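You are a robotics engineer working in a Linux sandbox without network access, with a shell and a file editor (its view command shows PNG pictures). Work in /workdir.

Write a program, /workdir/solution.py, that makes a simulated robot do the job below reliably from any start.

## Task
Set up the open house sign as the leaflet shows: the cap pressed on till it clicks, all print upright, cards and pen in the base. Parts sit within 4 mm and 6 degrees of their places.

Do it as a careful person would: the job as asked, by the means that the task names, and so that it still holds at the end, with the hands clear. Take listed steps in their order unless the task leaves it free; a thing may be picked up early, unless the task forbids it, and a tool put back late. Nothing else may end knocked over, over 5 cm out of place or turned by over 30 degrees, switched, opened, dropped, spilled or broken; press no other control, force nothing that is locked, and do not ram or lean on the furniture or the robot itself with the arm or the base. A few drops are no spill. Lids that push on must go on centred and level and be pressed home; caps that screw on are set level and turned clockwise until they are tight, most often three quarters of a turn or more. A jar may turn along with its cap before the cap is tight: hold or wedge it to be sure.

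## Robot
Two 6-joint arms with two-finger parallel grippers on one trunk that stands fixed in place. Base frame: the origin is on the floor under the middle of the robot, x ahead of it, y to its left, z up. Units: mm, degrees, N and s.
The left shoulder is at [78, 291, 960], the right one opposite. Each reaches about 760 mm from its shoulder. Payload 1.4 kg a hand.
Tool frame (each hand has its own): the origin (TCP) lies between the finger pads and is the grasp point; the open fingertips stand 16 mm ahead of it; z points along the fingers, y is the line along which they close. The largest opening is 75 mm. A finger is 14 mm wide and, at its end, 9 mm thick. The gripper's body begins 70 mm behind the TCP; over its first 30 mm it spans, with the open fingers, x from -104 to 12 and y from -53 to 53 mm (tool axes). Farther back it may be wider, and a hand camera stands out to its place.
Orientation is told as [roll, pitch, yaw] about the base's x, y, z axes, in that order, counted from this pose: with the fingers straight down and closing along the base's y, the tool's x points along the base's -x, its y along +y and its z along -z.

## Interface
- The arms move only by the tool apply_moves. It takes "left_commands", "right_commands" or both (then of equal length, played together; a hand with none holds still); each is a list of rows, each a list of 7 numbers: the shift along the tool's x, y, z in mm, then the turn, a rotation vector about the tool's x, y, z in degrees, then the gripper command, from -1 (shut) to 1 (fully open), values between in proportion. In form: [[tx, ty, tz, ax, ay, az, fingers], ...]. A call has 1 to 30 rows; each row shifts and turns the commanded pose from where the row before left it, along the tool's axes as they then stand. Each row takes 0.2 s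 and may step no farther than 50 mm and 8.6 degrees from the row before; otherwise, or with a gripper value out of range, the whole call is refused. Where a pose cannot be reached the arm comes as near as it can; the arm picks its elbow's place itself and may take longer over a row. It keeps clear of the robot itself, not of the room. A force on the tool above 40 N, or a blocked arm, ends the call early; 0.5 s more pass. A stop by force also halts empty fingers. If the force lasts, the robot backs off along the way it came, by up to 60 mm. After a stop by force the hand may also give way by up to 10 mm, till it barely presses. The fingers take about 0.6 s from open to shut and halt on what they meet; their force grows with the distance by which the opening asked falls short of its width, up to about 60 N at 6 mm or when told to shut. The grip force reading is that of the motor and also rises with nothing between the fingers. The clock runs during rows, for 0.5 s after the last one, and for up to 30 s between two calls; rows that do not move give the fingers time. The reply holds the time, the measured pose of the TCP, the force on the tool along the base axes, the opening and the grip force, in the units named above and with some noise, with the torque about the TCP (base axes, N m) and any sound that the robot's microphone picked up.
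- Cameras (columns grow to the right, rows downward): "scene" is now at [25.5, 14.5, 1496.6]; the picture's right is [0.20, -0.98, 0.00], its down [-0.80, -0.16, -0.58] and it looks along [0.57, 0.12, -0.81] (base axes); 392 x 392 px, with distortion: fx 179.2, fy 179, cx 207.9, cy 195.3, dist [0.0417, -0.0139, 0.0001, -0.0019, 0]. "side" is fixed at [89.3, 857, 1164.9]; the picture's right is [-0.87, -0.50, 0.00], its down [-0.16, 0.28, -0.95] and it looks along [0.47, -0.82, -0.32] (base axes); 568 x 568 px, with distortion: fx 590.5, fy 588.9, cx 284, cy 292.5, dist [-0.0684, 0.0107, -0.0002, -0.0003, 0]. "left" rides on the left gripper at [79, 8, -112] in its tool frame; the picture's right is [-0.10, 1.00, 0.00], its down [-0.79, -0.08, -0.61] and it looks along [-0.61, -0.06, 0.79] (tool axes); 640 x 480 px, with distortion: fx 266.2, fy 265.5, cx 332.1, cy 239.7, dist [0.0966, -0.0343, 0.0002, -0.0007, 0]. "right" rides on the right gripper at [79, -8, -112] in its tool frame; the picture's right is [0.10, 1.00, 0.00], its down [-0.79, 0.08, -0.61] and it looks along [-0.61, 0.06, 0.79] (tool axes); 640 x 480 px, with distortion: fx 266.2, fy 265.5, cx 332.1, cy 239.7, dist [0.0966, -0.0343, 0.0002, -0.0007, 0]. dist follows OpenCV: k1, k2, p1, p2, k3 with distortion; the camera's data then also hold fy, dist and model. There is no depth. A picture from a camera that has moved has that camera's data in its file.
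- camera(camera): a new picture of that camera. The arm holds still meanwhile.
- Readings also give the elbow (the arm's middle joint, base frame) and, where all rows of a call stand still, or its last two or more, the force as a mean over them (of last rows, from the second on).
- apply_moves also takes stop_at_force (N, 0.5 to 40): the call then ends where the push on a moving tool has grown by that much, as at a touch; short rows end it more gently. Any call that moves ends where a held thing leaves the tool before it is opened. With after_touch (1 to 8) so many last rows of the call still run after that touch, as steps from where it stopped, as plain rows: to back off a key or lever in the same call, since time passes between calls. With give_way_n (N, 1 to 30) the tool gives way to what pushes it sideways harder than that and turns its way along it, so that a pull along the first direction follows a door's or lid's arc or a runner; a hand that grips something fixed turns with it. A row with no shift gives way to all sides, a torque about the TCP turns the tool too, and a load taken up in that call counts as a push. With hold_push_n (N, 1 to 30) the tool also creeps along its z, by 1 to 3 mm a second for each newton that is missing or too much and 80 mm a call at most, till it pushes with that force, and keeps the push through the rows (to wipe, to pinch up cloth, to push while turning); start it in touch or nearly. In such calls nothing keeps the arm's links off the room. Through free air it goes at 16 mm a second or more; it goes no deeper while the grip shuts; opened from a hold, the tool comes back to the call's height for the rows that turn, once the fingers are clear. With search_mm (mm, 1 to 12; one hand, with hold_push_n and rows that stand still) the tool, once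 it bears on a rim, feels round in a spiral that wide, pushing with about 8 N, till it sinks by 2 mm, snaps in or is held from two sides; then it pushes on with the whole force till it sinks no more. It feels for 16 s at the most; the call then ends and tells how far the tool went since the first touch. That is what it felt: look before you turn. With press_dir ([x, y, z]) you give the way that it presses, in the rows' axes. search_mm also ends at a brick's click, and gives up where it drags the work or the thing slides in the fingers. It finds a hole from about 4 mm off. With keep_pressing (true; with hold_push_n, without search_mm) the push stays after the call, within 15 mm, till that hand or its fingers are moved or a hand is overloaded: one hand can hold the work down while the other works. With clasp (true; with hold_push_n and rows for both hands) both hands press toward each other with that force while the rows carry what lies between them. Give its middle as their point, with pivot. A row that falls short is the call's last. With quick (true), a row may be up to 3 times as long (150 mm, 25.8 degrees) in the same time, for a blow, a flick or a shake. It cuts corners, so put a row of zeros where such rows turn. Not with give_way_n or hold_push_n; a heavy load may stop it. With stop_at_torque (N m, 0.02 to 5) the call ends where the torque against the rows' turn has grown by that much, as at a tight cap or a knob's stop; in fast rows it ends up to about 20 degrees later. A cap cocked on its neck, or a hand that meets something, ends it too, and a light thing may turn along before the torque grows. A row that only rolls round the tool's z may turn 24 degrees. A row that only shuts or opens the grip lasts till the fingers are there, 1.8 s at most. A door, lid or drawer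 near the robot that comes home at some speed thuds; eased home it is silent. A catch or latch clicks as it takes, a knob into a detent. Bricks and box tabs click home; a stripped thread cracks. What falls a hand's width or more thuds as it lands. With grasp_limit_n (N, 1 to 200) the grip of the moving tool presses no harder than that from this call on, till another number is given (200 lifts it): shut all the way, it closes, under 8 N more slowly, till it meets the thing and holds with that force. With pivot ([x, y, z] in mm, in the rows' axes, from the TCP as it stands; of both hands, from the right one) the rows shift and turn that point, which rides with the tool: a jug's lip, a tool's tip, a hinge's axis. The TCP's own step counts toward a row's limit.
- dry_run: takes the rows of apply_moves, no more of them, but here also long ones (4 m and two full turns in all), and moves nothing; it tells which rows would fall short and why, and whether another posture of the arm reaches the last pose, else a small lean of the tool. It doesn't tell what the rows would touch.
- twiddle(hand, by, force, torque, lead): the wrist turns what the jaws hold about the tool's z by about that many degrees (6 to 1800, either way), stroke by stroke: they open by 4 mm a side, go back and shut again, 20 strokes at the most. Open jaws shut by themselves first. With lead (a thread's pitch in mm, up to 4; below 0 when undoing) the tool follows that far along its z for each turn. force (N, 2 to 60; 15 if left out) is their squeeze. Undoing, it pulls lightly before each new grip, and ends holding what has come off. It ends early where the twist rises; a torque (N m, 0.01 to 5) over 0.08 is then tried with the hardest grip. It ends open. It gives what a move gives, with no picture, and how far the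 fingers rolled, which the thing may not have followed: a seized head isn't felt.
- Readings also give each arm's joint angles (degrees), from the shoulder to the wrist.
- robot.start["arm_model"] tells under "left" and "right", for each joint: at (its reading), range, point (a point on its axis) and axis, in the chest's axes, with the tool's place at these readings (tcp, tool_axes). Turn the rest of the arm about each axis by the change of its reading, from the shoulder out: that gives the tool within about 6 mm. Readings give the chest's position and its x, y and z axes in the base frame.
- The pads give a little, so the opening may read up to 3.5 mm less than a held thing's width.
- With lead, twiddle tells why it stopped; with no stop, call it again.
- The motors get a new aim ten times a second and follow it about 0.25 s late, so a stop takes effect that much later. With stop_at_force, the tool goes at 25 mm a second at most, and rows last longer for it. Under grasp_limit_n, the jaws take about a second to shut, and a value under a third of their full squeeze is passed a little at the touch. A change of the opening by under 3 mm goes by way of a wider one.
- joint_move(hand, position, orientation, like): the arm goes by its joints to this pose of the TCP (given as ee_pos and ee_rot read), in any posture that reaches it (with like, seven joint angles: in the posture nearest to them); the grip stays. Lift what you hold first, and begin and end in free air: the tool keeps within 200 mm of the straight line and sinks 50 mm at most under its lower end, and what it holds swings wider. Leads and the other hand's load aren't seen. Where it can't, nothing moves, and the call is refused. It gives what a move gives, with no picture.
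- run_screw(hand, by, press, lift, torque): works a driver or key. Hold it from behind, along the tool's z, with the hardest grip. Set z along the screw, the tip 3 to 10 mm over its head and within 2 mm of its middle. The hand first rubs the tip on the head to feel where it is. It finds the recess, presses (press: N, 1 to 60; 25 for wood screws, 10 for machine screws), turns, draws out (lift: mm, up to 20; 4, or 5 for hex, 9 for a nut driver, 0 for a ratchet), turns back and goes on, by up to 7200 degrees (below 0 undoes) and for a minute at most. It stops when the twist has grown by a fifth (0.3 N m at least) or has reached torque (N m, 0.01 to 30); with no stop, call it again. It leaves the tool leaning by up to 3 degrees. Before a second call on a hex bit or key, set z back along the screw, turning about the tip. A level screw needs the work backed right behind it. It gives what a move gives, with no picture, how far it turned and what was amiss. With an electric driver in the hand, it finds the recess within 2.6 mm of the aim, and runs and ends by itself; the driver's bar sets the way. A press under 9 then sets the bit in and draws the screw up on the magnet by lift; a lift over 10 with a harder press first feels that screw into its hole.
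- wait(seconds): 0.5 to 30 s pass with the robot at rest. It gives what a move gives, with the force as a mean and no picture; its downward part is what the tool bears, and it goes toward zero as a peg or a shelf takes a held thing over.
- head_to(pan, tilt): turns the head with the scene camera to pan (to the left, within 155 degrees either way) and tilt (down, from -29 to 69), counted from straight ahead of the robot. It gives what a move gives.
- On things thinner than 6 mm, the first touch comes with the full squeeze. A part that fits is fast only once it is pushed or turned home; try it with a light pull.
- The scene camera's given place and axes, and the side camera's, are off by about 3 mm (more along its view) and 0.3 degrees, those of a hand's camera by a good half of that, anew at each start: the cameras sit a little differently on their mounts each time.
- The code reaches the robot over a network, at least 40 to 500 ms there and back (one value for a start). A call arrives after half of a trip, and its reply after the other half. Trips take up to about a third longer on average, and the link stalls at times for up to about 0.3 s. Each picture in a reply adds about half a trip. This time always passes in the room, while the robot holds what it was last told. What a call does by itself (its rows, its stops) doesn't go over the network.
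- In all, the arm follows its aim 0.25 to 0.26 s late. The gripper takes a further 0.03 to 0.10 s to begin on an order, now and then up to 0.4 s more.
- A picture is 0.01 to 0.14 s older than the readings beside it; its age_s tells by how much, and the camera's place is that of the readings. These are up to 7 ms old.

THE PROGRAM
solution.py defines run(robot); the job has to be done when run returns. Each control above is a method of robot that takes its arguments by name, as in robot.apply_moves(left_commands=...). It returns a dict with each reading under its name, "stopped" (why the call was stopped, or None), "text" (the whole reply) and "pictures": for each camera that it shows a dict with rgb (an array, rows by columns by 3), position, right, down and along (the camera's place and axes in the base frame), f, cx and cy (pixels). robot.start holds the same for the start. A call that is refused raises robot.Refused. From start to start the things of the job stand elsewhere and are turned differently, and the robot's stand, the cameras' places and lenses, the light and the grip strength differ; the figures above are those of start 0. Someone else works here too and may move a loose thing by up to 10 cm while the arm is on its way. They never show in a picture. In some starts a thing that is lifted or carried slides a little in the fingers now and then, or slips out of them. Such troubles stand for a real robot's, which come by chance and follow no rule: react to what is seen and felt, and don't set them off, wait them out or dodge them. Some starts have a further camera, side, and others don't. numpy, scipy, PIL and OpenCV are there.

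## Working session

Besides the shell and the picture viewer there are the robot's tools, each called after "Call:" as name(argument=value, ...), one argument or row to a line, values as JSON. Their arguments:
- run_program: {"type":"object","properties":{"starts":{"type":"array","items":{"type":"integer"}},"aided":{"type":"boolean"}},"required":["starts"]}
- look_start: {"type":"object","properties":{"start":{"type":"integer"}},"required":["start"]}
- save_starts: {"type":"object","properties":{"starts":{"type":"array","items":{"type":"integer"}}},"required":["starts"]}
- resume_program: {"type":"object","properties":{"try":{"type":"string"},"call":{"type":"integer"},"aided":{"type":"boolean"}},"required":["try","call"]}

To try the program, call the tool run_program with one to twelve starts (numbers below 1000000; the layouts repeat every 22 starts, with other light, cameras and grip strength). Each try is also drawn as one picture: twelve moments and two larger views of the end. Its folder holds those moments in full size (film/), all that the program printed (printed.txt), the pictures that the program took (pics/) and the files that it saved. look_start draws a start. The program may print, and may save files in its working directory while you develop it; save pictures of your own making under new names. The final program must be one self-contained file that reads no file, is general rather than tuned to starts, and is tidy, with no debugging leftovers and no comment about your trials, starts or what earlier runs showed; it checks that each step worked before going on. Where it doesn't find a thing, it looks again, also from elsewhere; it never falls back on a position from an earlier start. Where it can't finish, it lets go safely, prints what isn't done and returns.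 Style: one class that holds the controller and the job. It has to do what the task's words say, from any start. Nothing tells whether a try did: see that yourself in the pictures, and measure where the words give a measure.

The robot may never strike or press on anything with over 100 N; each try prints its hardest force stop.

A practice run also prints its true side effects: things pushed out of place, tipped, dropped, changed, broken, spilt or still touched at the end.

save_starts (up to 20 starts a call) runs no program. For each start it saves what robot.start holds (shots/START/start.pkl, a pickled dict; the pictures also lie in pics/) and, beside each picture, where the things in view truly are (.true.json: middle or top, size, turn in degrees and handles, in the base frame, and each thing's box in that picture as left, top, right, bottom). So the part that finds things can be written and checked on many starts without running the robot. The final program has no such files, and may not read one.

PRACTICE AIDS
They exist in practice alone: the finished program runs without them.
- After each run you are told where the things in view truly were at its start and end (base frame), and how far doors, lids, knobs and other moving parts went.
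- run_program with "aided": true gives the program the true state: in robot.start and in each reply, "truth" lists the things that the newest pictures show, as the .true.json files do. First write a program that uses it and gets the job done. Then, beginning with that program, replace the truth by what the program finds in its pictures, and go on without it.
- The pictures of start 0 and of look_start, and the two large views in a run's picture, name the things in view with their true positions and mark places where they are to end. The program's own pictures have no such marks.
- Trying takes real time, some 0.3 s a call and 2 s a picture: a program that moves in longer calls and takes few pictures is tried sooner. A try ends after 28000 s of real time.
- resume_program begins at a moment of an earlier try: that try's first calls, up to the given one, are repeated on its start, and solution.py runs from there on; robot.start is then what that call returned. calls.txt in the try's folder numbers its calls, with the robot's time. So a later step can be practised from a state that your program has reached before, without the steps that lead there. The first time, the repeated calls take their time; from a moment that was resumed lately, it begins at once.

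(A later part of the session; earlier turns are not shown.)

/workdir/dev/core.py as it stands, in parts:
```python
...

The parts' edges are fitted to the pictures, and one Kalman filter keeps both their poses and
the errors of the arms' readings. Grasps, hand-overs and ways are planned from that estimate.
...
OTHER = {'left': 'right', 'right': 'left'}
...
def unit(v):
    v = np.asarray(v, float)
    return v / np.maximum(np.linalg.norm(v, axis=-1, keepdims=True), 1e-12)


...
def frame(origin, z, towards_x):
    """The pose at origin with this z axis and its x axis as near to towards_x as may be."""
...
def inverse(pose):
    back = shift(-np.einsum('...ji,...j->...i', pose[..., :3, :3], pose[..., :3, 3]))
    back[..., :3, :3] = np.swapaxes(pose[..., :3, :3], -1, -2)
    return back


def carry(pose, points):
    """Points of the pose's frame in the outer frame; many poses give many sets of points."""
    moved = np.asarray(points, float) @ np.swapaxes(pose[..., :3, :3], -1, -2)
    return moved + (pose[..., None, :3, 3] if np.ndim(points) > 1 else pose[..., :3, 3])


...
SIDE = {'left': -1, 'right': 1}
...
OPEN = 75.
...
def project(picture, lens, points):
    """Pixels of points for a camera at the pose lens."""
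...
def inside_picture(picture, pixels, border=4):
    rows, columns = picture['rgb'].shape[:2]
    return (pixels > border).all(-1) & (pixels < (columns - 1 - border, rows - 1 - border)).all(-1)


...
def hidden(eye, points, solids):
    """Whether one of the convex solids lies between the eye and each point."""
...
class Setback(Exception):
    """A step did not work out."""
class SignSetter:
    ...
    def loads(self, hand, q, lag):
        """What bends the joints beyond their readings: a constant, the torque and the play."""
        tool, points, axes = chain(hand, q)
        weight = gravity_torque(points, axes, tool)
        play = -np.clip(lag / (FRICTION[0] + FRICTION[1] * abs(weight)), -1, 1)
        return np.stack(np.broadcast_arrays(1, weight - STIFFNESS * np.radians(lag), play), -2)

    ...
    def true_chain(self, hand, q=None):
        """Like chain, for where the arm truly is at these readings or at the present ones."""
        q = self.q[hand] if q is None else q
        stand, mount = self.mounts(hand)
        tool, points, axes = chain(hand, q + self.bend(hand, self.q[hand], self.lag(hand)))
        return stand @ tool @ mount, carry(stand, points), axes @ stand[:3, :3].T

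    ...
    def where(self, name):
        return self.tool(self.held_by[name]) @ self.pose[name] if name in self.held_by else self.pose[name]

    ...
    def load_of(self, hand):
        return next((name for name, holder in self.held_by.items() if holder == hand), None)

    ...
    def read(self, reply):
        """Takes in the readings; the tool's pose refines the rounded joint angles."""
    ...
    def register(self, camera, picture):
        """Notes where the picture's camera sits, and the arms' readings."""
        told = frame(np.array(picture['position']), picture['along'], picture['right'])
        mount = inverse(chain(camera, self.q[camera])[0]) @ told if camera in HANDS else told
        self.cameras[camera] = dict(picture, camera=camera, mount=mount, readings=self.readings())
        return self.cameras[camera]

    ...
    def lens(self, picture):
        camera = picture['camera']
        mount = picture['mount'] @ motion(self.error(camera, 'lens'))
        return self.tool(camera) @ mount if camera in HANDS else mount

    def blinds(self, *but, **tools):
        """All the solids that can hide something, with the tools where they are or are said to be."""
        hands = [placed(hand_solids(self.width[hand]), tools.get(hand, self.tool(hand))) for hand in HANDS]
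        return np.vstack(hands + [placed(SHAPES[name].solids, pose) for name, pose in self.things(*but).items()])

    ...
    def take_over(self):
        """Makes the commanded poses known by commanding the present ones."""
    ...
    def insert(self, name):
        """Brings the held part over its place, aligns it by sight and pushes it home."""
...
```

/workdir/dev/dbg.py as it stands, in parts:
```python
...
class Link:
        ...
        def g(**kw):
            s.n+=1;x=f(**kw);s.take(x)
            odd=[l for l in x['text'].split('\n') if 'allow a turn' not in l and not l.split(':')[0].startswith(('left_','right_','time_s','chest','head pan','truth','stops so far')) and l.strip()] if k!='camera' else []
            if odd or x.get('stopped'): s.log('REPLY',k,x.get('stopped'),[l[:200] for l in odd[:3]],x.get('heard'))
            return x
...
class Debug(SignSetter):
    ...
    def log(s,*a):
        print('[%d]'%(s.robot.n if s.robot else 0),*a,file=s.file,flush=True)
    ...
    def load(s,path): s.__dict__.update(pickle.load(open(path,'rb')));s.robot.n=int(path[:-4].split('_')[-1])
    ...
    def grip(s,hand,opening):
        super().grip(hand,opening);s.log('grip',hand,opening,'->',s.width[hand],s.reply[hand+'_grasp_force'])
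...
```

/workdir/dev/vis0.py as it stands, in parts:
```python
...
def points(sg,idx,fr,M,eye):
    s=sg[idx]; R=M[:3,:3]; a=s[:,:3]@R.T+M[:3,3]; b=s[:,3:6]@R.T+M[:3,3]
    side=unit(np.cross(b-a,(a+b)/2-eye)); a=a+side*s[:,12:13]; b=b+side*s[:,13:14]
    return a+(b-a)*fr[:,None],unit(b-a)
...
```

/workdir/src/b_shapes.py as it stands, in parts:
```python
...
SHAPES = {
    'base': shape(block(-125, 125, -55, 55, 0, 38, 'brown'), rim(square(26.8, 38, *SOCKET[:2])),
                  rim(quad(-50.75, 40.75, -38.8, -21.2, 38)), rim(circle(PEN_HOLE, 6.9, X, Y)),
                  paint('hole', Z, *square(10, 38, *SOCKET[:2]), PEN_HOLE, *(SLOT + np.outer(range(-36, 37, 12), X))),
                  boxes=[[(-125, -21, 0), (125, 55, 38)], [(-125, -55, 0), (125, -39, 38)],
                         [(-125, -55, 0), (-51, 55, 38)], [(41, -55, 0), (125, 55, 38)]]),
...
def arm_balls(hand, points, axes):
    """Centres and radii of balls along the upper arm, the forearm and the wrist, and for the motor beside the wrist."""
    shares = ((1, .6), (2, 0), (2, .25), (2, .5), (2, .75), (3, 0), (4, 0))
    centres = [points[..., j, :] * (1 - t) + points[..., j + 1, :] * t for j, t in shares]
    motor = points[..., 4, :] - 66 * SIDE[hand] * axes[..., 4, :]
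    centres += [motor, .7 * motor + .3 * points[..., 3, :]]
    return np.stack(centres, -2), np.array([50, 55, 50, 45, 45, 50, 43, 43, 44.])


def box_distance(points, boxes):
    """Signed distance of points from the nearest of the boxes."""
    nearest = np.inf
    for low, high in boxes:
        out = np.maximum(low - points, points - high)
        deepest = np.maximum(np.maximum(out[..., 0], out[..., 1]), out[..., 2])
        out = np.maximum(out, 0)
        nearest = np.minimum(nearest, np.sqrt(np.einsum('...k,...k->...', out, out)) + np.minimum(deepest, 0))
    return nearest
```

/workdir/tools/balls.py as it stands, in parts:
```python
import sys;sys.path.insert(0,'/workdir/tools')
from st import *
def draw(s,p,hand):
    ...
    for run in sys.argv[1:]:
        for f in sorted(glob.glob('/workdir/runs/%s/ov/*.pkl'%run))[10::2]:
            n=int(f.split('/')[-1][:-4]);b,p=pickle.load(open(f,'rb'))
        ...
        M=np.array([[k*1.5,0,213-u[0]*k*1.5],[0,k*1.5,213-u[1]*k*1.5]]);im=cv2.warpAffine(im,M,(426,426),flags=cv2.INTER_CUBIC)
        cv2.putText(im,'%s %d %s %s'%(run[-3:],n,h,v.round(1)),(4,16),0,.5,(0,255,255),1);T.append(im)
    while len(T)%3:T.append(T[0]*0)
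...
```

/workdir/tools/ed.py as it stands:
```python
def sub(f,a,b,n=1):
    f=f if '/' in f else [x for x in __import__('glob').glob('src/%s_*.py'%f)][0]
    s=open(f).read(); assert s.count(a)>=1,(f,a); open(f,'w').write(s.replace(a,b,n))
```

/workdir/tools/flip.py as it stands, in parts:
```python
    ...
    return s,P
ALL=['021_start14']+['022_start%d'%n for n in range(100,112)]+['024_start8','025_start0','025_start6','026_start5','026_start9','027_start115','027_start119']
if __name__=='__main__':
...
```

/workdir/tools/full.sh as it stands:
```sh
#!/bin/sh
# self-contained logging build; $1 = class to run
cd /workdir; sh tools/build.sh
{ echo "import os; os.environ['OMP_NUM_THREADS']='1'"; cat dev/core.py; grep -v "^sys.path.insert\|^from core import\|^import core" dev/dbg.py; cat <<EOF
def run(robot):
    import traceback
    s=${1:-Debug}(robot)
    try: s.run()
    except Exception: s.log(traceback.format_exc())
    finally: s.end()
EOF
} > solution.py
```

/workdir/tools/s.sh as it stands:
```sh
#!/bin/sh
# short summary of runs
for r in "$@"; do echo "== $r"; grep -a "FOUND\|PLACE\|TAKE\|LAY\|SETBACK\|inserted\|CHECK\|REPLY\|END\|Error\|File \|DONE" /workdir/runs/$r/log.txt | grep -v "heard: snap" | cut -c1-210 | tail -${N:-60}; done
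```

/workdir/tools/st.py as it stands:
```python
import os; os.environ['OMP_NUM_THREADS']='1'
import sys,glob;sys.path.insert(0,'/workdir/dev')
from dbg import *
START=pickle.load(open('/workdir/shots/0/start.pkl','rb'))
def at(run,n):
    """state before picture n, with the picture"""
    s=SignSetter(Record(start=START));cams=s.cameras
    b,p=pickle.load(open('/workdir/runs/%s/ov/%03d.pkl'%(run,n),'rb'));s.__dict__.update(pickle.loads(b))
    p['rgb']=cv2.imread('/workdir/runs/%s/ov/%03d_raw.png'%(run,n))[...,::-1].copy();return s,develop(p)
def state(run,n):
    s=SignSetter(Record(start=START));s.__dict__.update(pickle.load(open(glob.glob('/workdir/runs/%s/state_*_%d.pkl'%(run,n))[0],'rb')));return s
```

View /workdir/view/a.png

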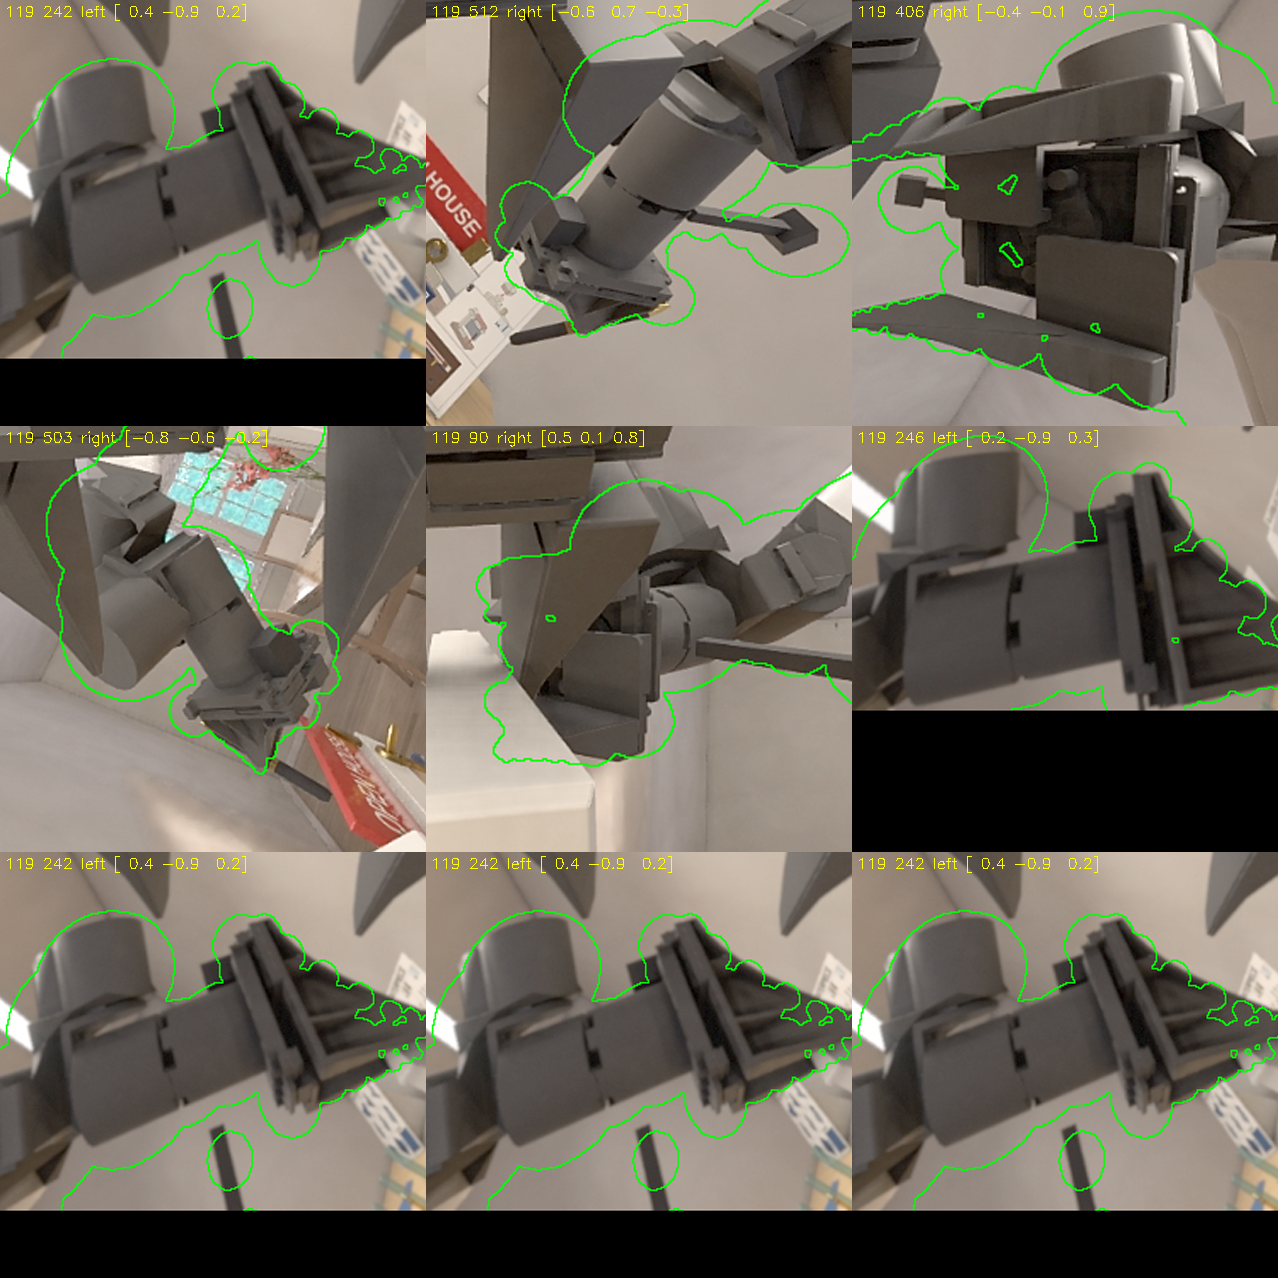

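```bash
cd /workdir; cat > /tmp/a.py <<'E'
import sys;sys.path.insert(0,'/workdir/tools')
from balls import *
good=[]
for run in ('028_start150','028_start144','025_start6'):
    for f in sorted(glob.glob('/workdir/runs/%s/ov/*.pkl'%run))[10:]:
        n=int(f.split('/')[-1][:-4]);b,p=pickle.load(open(f,'rb'))
        if p['camera']=='scene': continue
        s=SignSetter(Record(start=START));s.__dict__.update(pickle.loads(b));h=OTHER[p['camera']];p['rgb']=np.zeros((480,640,3))
        tool,pts,ax=s.true_chain(h);L=s.lens(p);P=np.array([pts[3],pts[3]*.5+pts[2]*.5]);u=project(p,L,P);d=np.linalg.norm(pts[3]-L[:3,3])
        if inside_picture(p,u,20).all() and ((P-L[:3,3])@L[:3,2]).min()>100 and d<600 and not hidden(L[:3,3],P,s.blinds(*s.pose)[(0 if p['camera']=='left' else 5):][:5]).any():
            F=frame(pts[3],pts[3]-pts[2],ax[3]);v=carry(inverse(F),L[:3,3]);good.append((run,n,h,d,unit(v)))
print(len(good))
pick=[min(good,key=lambda g:g[3])]
while len(pick)<min(6,len(good)): pick.append(min([g for g in good if not any(g is q for q in pick)],key=lambda g:max(g[4]@q[4] for q in pick)+g[3]/1500))
T=[]
for run,n,h,d,v in pick:
    s,p=at(run,n);im=draw(s,p,h);tool,pts,_=s.true_chain(h);u=(639,479)-project(p,s.lens(p),pts[3]);k=d/400
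    M=np.array([[k*1.5,0,213-u[0]*k*1.5],[0,k*1.5,213-u[1]*k*1.5]]);im=cv2.warpAffine(im,M,(426,426),flags=cv2.INTER_CUBIC)
    cv2.putText(im,'%s %d %s %s'%(run[-3:],n,h,v.round(1)),(4,16),0,.5,(0,255,255),1);T.append(im)
for n in (3,7,11):
    st=pickle.load(open('shots/%d/start.pkl'%n,'rb'));s=SignSetter(Record(start=st));c='side' if 'side' in st['pictures'] else 'scene';p=s.register(c,st['pictures'][c]);p['camera']='scene';T.append(cv2.resize(draw(s,p,'left'),(426,426)))
while len(T)%3:T.append(T[0]*0)
cv2.imwrite('/workdir/view/a.png',np.vstack([np.hstack(T[i:i+3]) for i in range(0,len(T),3)]))
E
python /tmp/a.py
```

```text
6
```

View /workdir/view/a.png

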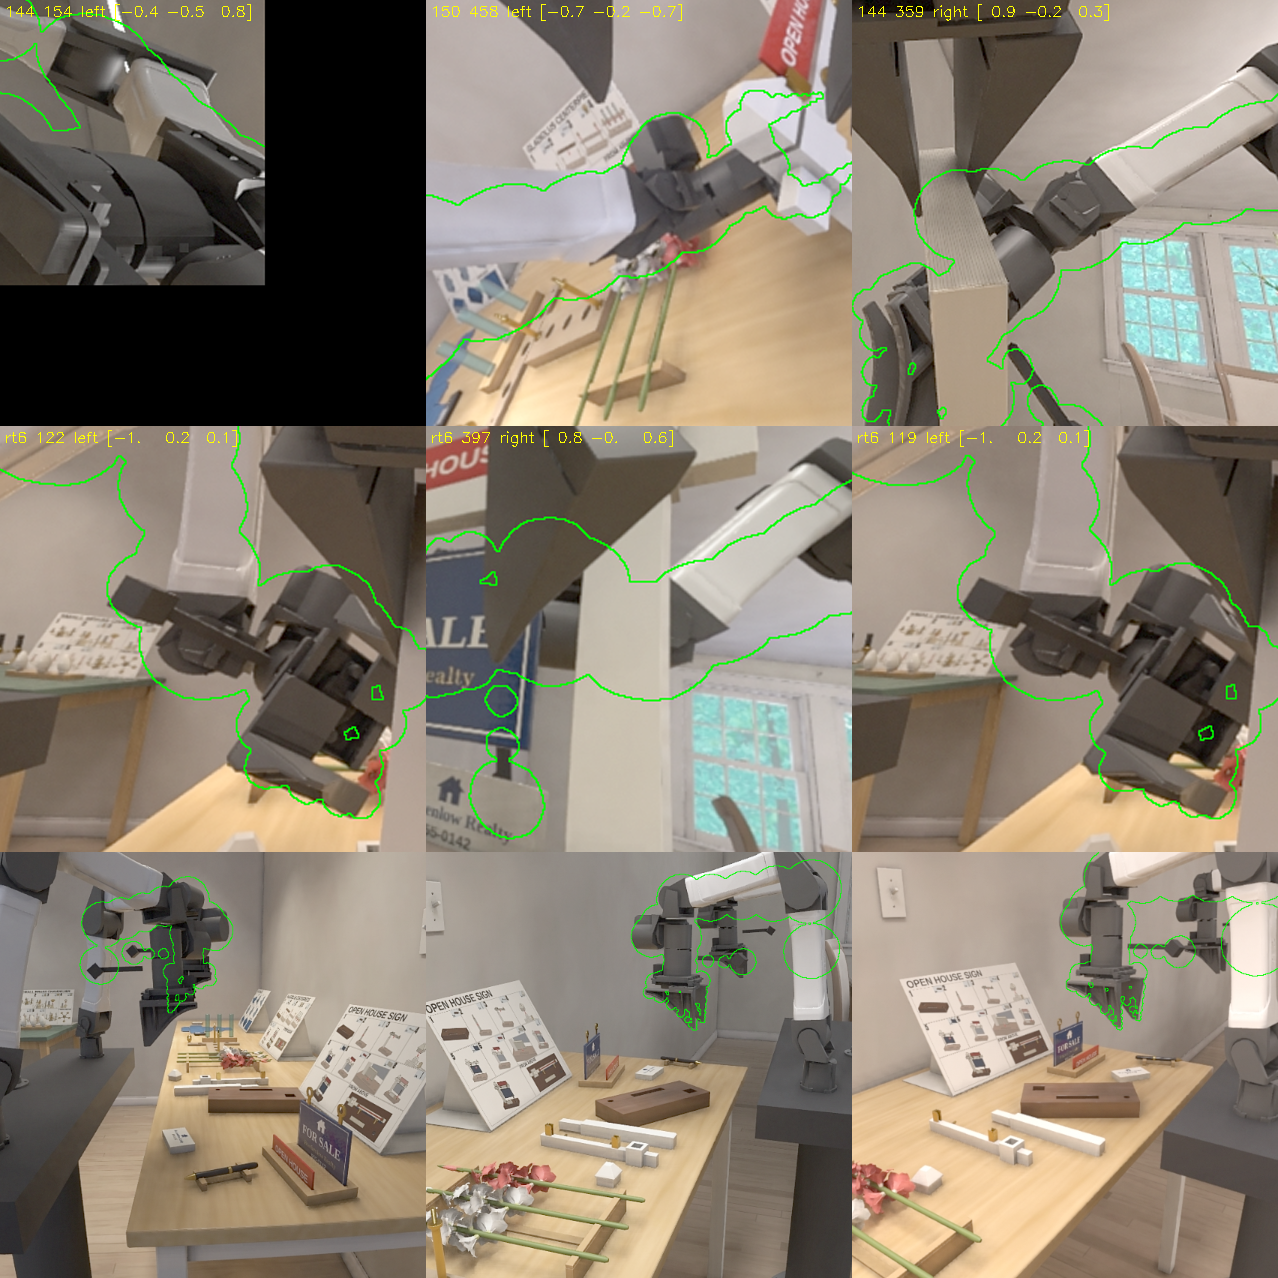

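```bash
cd /workdir; cat > /tmp/e.py <<'E'
import sys;sys.path.insert(0,'tools')
from ed import sub
s=open('src/b_shapes.py').read()
a=s.index('    shares = ((1, .6)');b=s.index('def box_distance')
s=s[:a]+'''    shoulder, elbow, wrist, swing = np.moveaxis(points[..., 1:5, :], -2, 0)
    knee = elbow + .057 * (wrist - elbow) - .231 * np.cross(axes[..., 2, :], wrist - elbow)
    motor = swing - 66 * SIDE[hand] * axes[..., 4, :]
    balls = ([(.4 * shoulder + .6 * elbow, 50), (elbow, 55), (wrist, 52), (swing, 43), (motor, 43), (.7 * motor + .3 * wrist, 44)]
             + [(knee + (wrist - knee) * share, 46) for share in (0, .22, .44, .64, .83)])
    centres, radii = zip(*balls)
    return np.stack(centres, -2), np.array(radii, float)


'''+s[b:]
open('src/b_shapes.py','w').write(s)
E
python /tmp/e.py; cat >> dev/dbg.py <<'E'
class Dropper(Debug):
    """lets each listed part fall once, at a random point of its first carry"""
    DROPS=['post','arm','cap','panel','strip','cards','pen']
    def glide(s,hand,goal):
        name=s.load_of(hand);done=s.__dict__.setdefault('dropped',[])
        if name in s.DROPS and name not in done:
            done.append(name);r=np.random.default_rng(s.robot.n)
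            super().glide(hand,s.q[hand]+(goal-s.q[hand])*r.uniform(.1,.7))
            s.log('DROP',name,carry(s.where(name),SHAPES[name].centre))
            s.grip(hand,min(s.width[hand]+25,OPEN));s.grip(hand,0);s.take_over()
            raise Setback('the held thing left the tool')
        super().glide(hand,goal)
E
sed -i 's/\\|DONE"/\\|DONE\\|DROP"/' tools/s.sh; sh tools/full.sh Dropper; python /tmp/a.py >/dev/null
```

```text
(no output)
```

View /workdir/view/a.png

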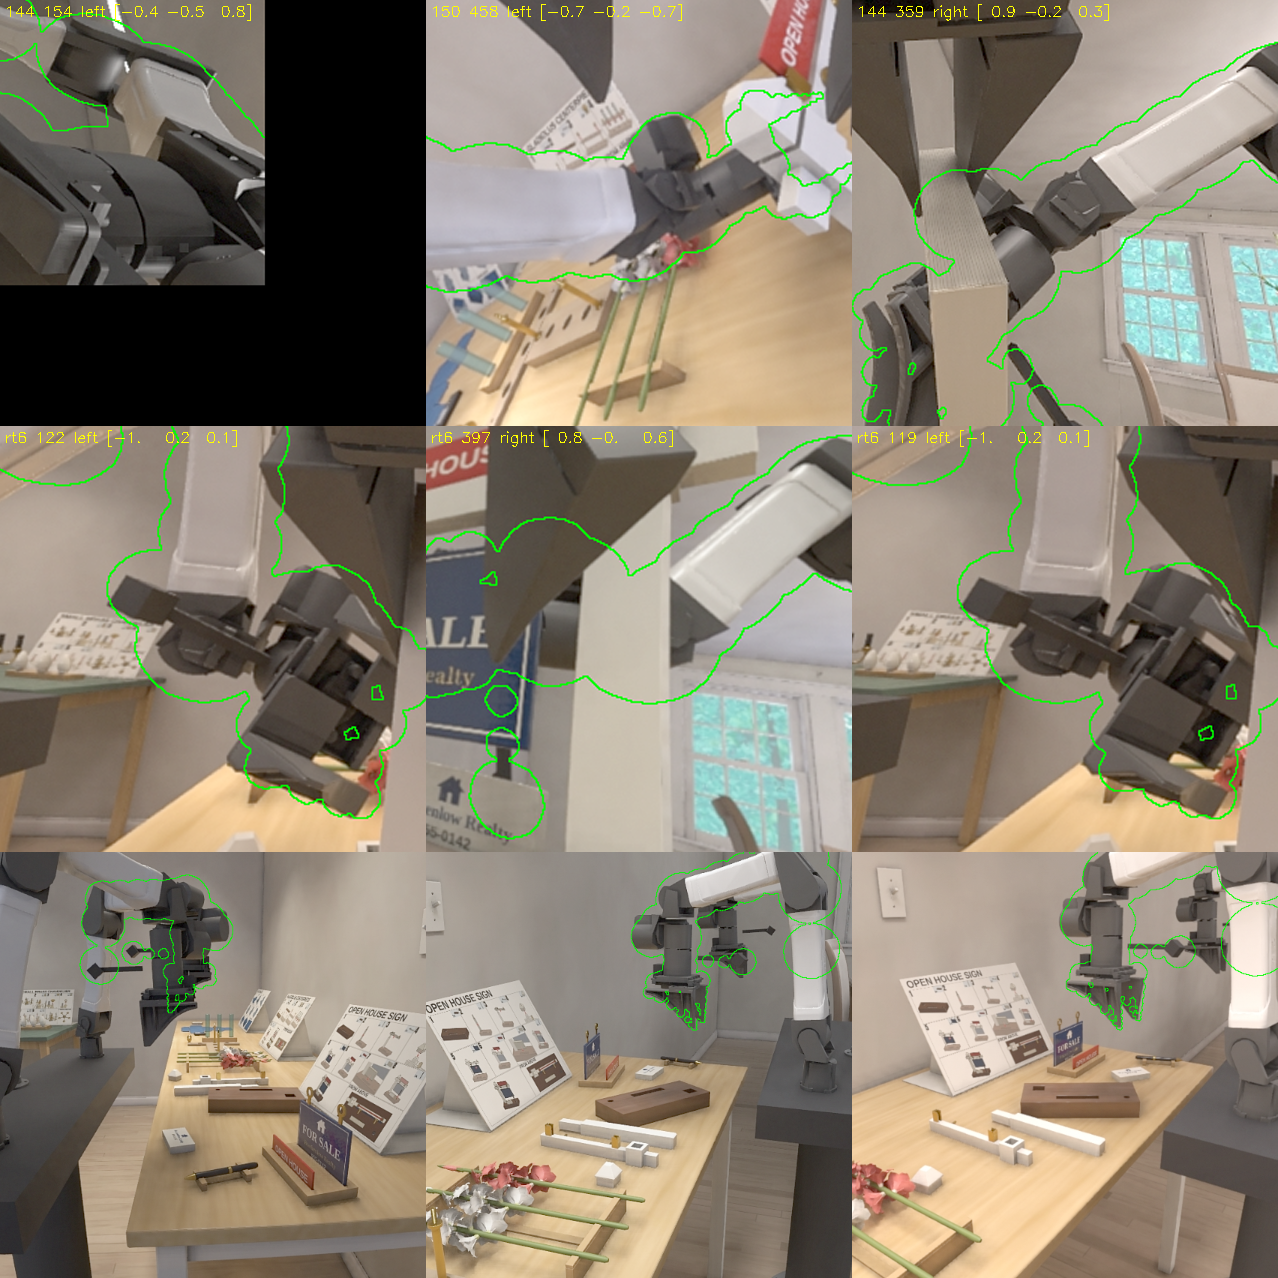

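```bash
cd /workdir; ls; ls src tools dev; wc -l src/*.py dev/dbg.py; cat tools/full.sh tools/s.sh tools/l.sh
```

```text
dev
geo.pkl
geo0.pkl
pics
runs
shots
solution.py
src
start0
tools
view
dev:
__pycache__
aik.py
colours.npy
core.py
ctl0.py
dbg.py
e1.py
e2.py
e3.py
kin.py
lenses.pkl
sol_full.py
sol_resume.py
vis0.py
x0.py

src:
a_geom.py
b_shapes.py
c_vision.py
d_job.py
e_class.py
f_plan.py
g_work.py
h_run.py

tools:
ba.py
ba2.py
balls.py
bloom.py
build.sh
cal.py
col.py
col2.py
col3.py
crop.py
data.py
dia.py
ed.py
fall.sh
flip.py
fnd.py
fr.py
fr2.py
full.sh
l.sh
land.py
lay.py
leaf.py
m.py
maps.py
mont.py
ov.py
plan2.py
plan3.py
plan_all.py
qual.py
rect.py
res.sh
s.sh
st.py
t1.py
t2.py
t3.py
t4.py
t5.py
t6.py
t7.py
z.py
   163 src/a_geom.py
   196 src/b_shapes.py
   265 src/c_vision.py
   114 src/d_job.py
   583 src/e_class.py
   171 src/f_plan.py
   305 src/g_work.py
   177 src/h_run.py
   137 dev/dbg.py
  2111 total
#!/bin/sh
# self-contained logging build; $1 = class to run
cd /workdir; sh tools/build.sh
{ echo "import os; os.environ['OMP_NUM_THREADS']='1'"; cat dev/core.py; grep -v "^sys.path.insert\|^from core import\|^import core" dev/dbg.py; cat <<EOF
def run(robot):
    import traceback
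    s=${1:-Debug}(robot)
    try: s.run()
    except Exception: s.log(traceback.format_exc())
    finally: s.end()
EOF
} > solution.py
#!/bin/sh
# short summary of runs
for r in "$@"; do echo "== $r"; grep -a "FOUND\|PLACE\|TAKE\|LAY\|SETBACK\|inserted\|CHECK\|REPLY\|END\|Error\|File \|DONE\|DROP" /workdir/runs/$r/log.txt | grep -v "heard: snap" | cut -c1-210 | tail -${N:-60}; done
#!/bin/sh
# l.sh run [pattern to drop]
grep -v "find \|SAVED\|^ *\^\|^ *~" /workdir/runs/$1/log.txt | sed 's/ ~.*//' | grep -v "look [a-z]* *$" | grep -v "${2:-zzzz}" | cut -c1-170
```

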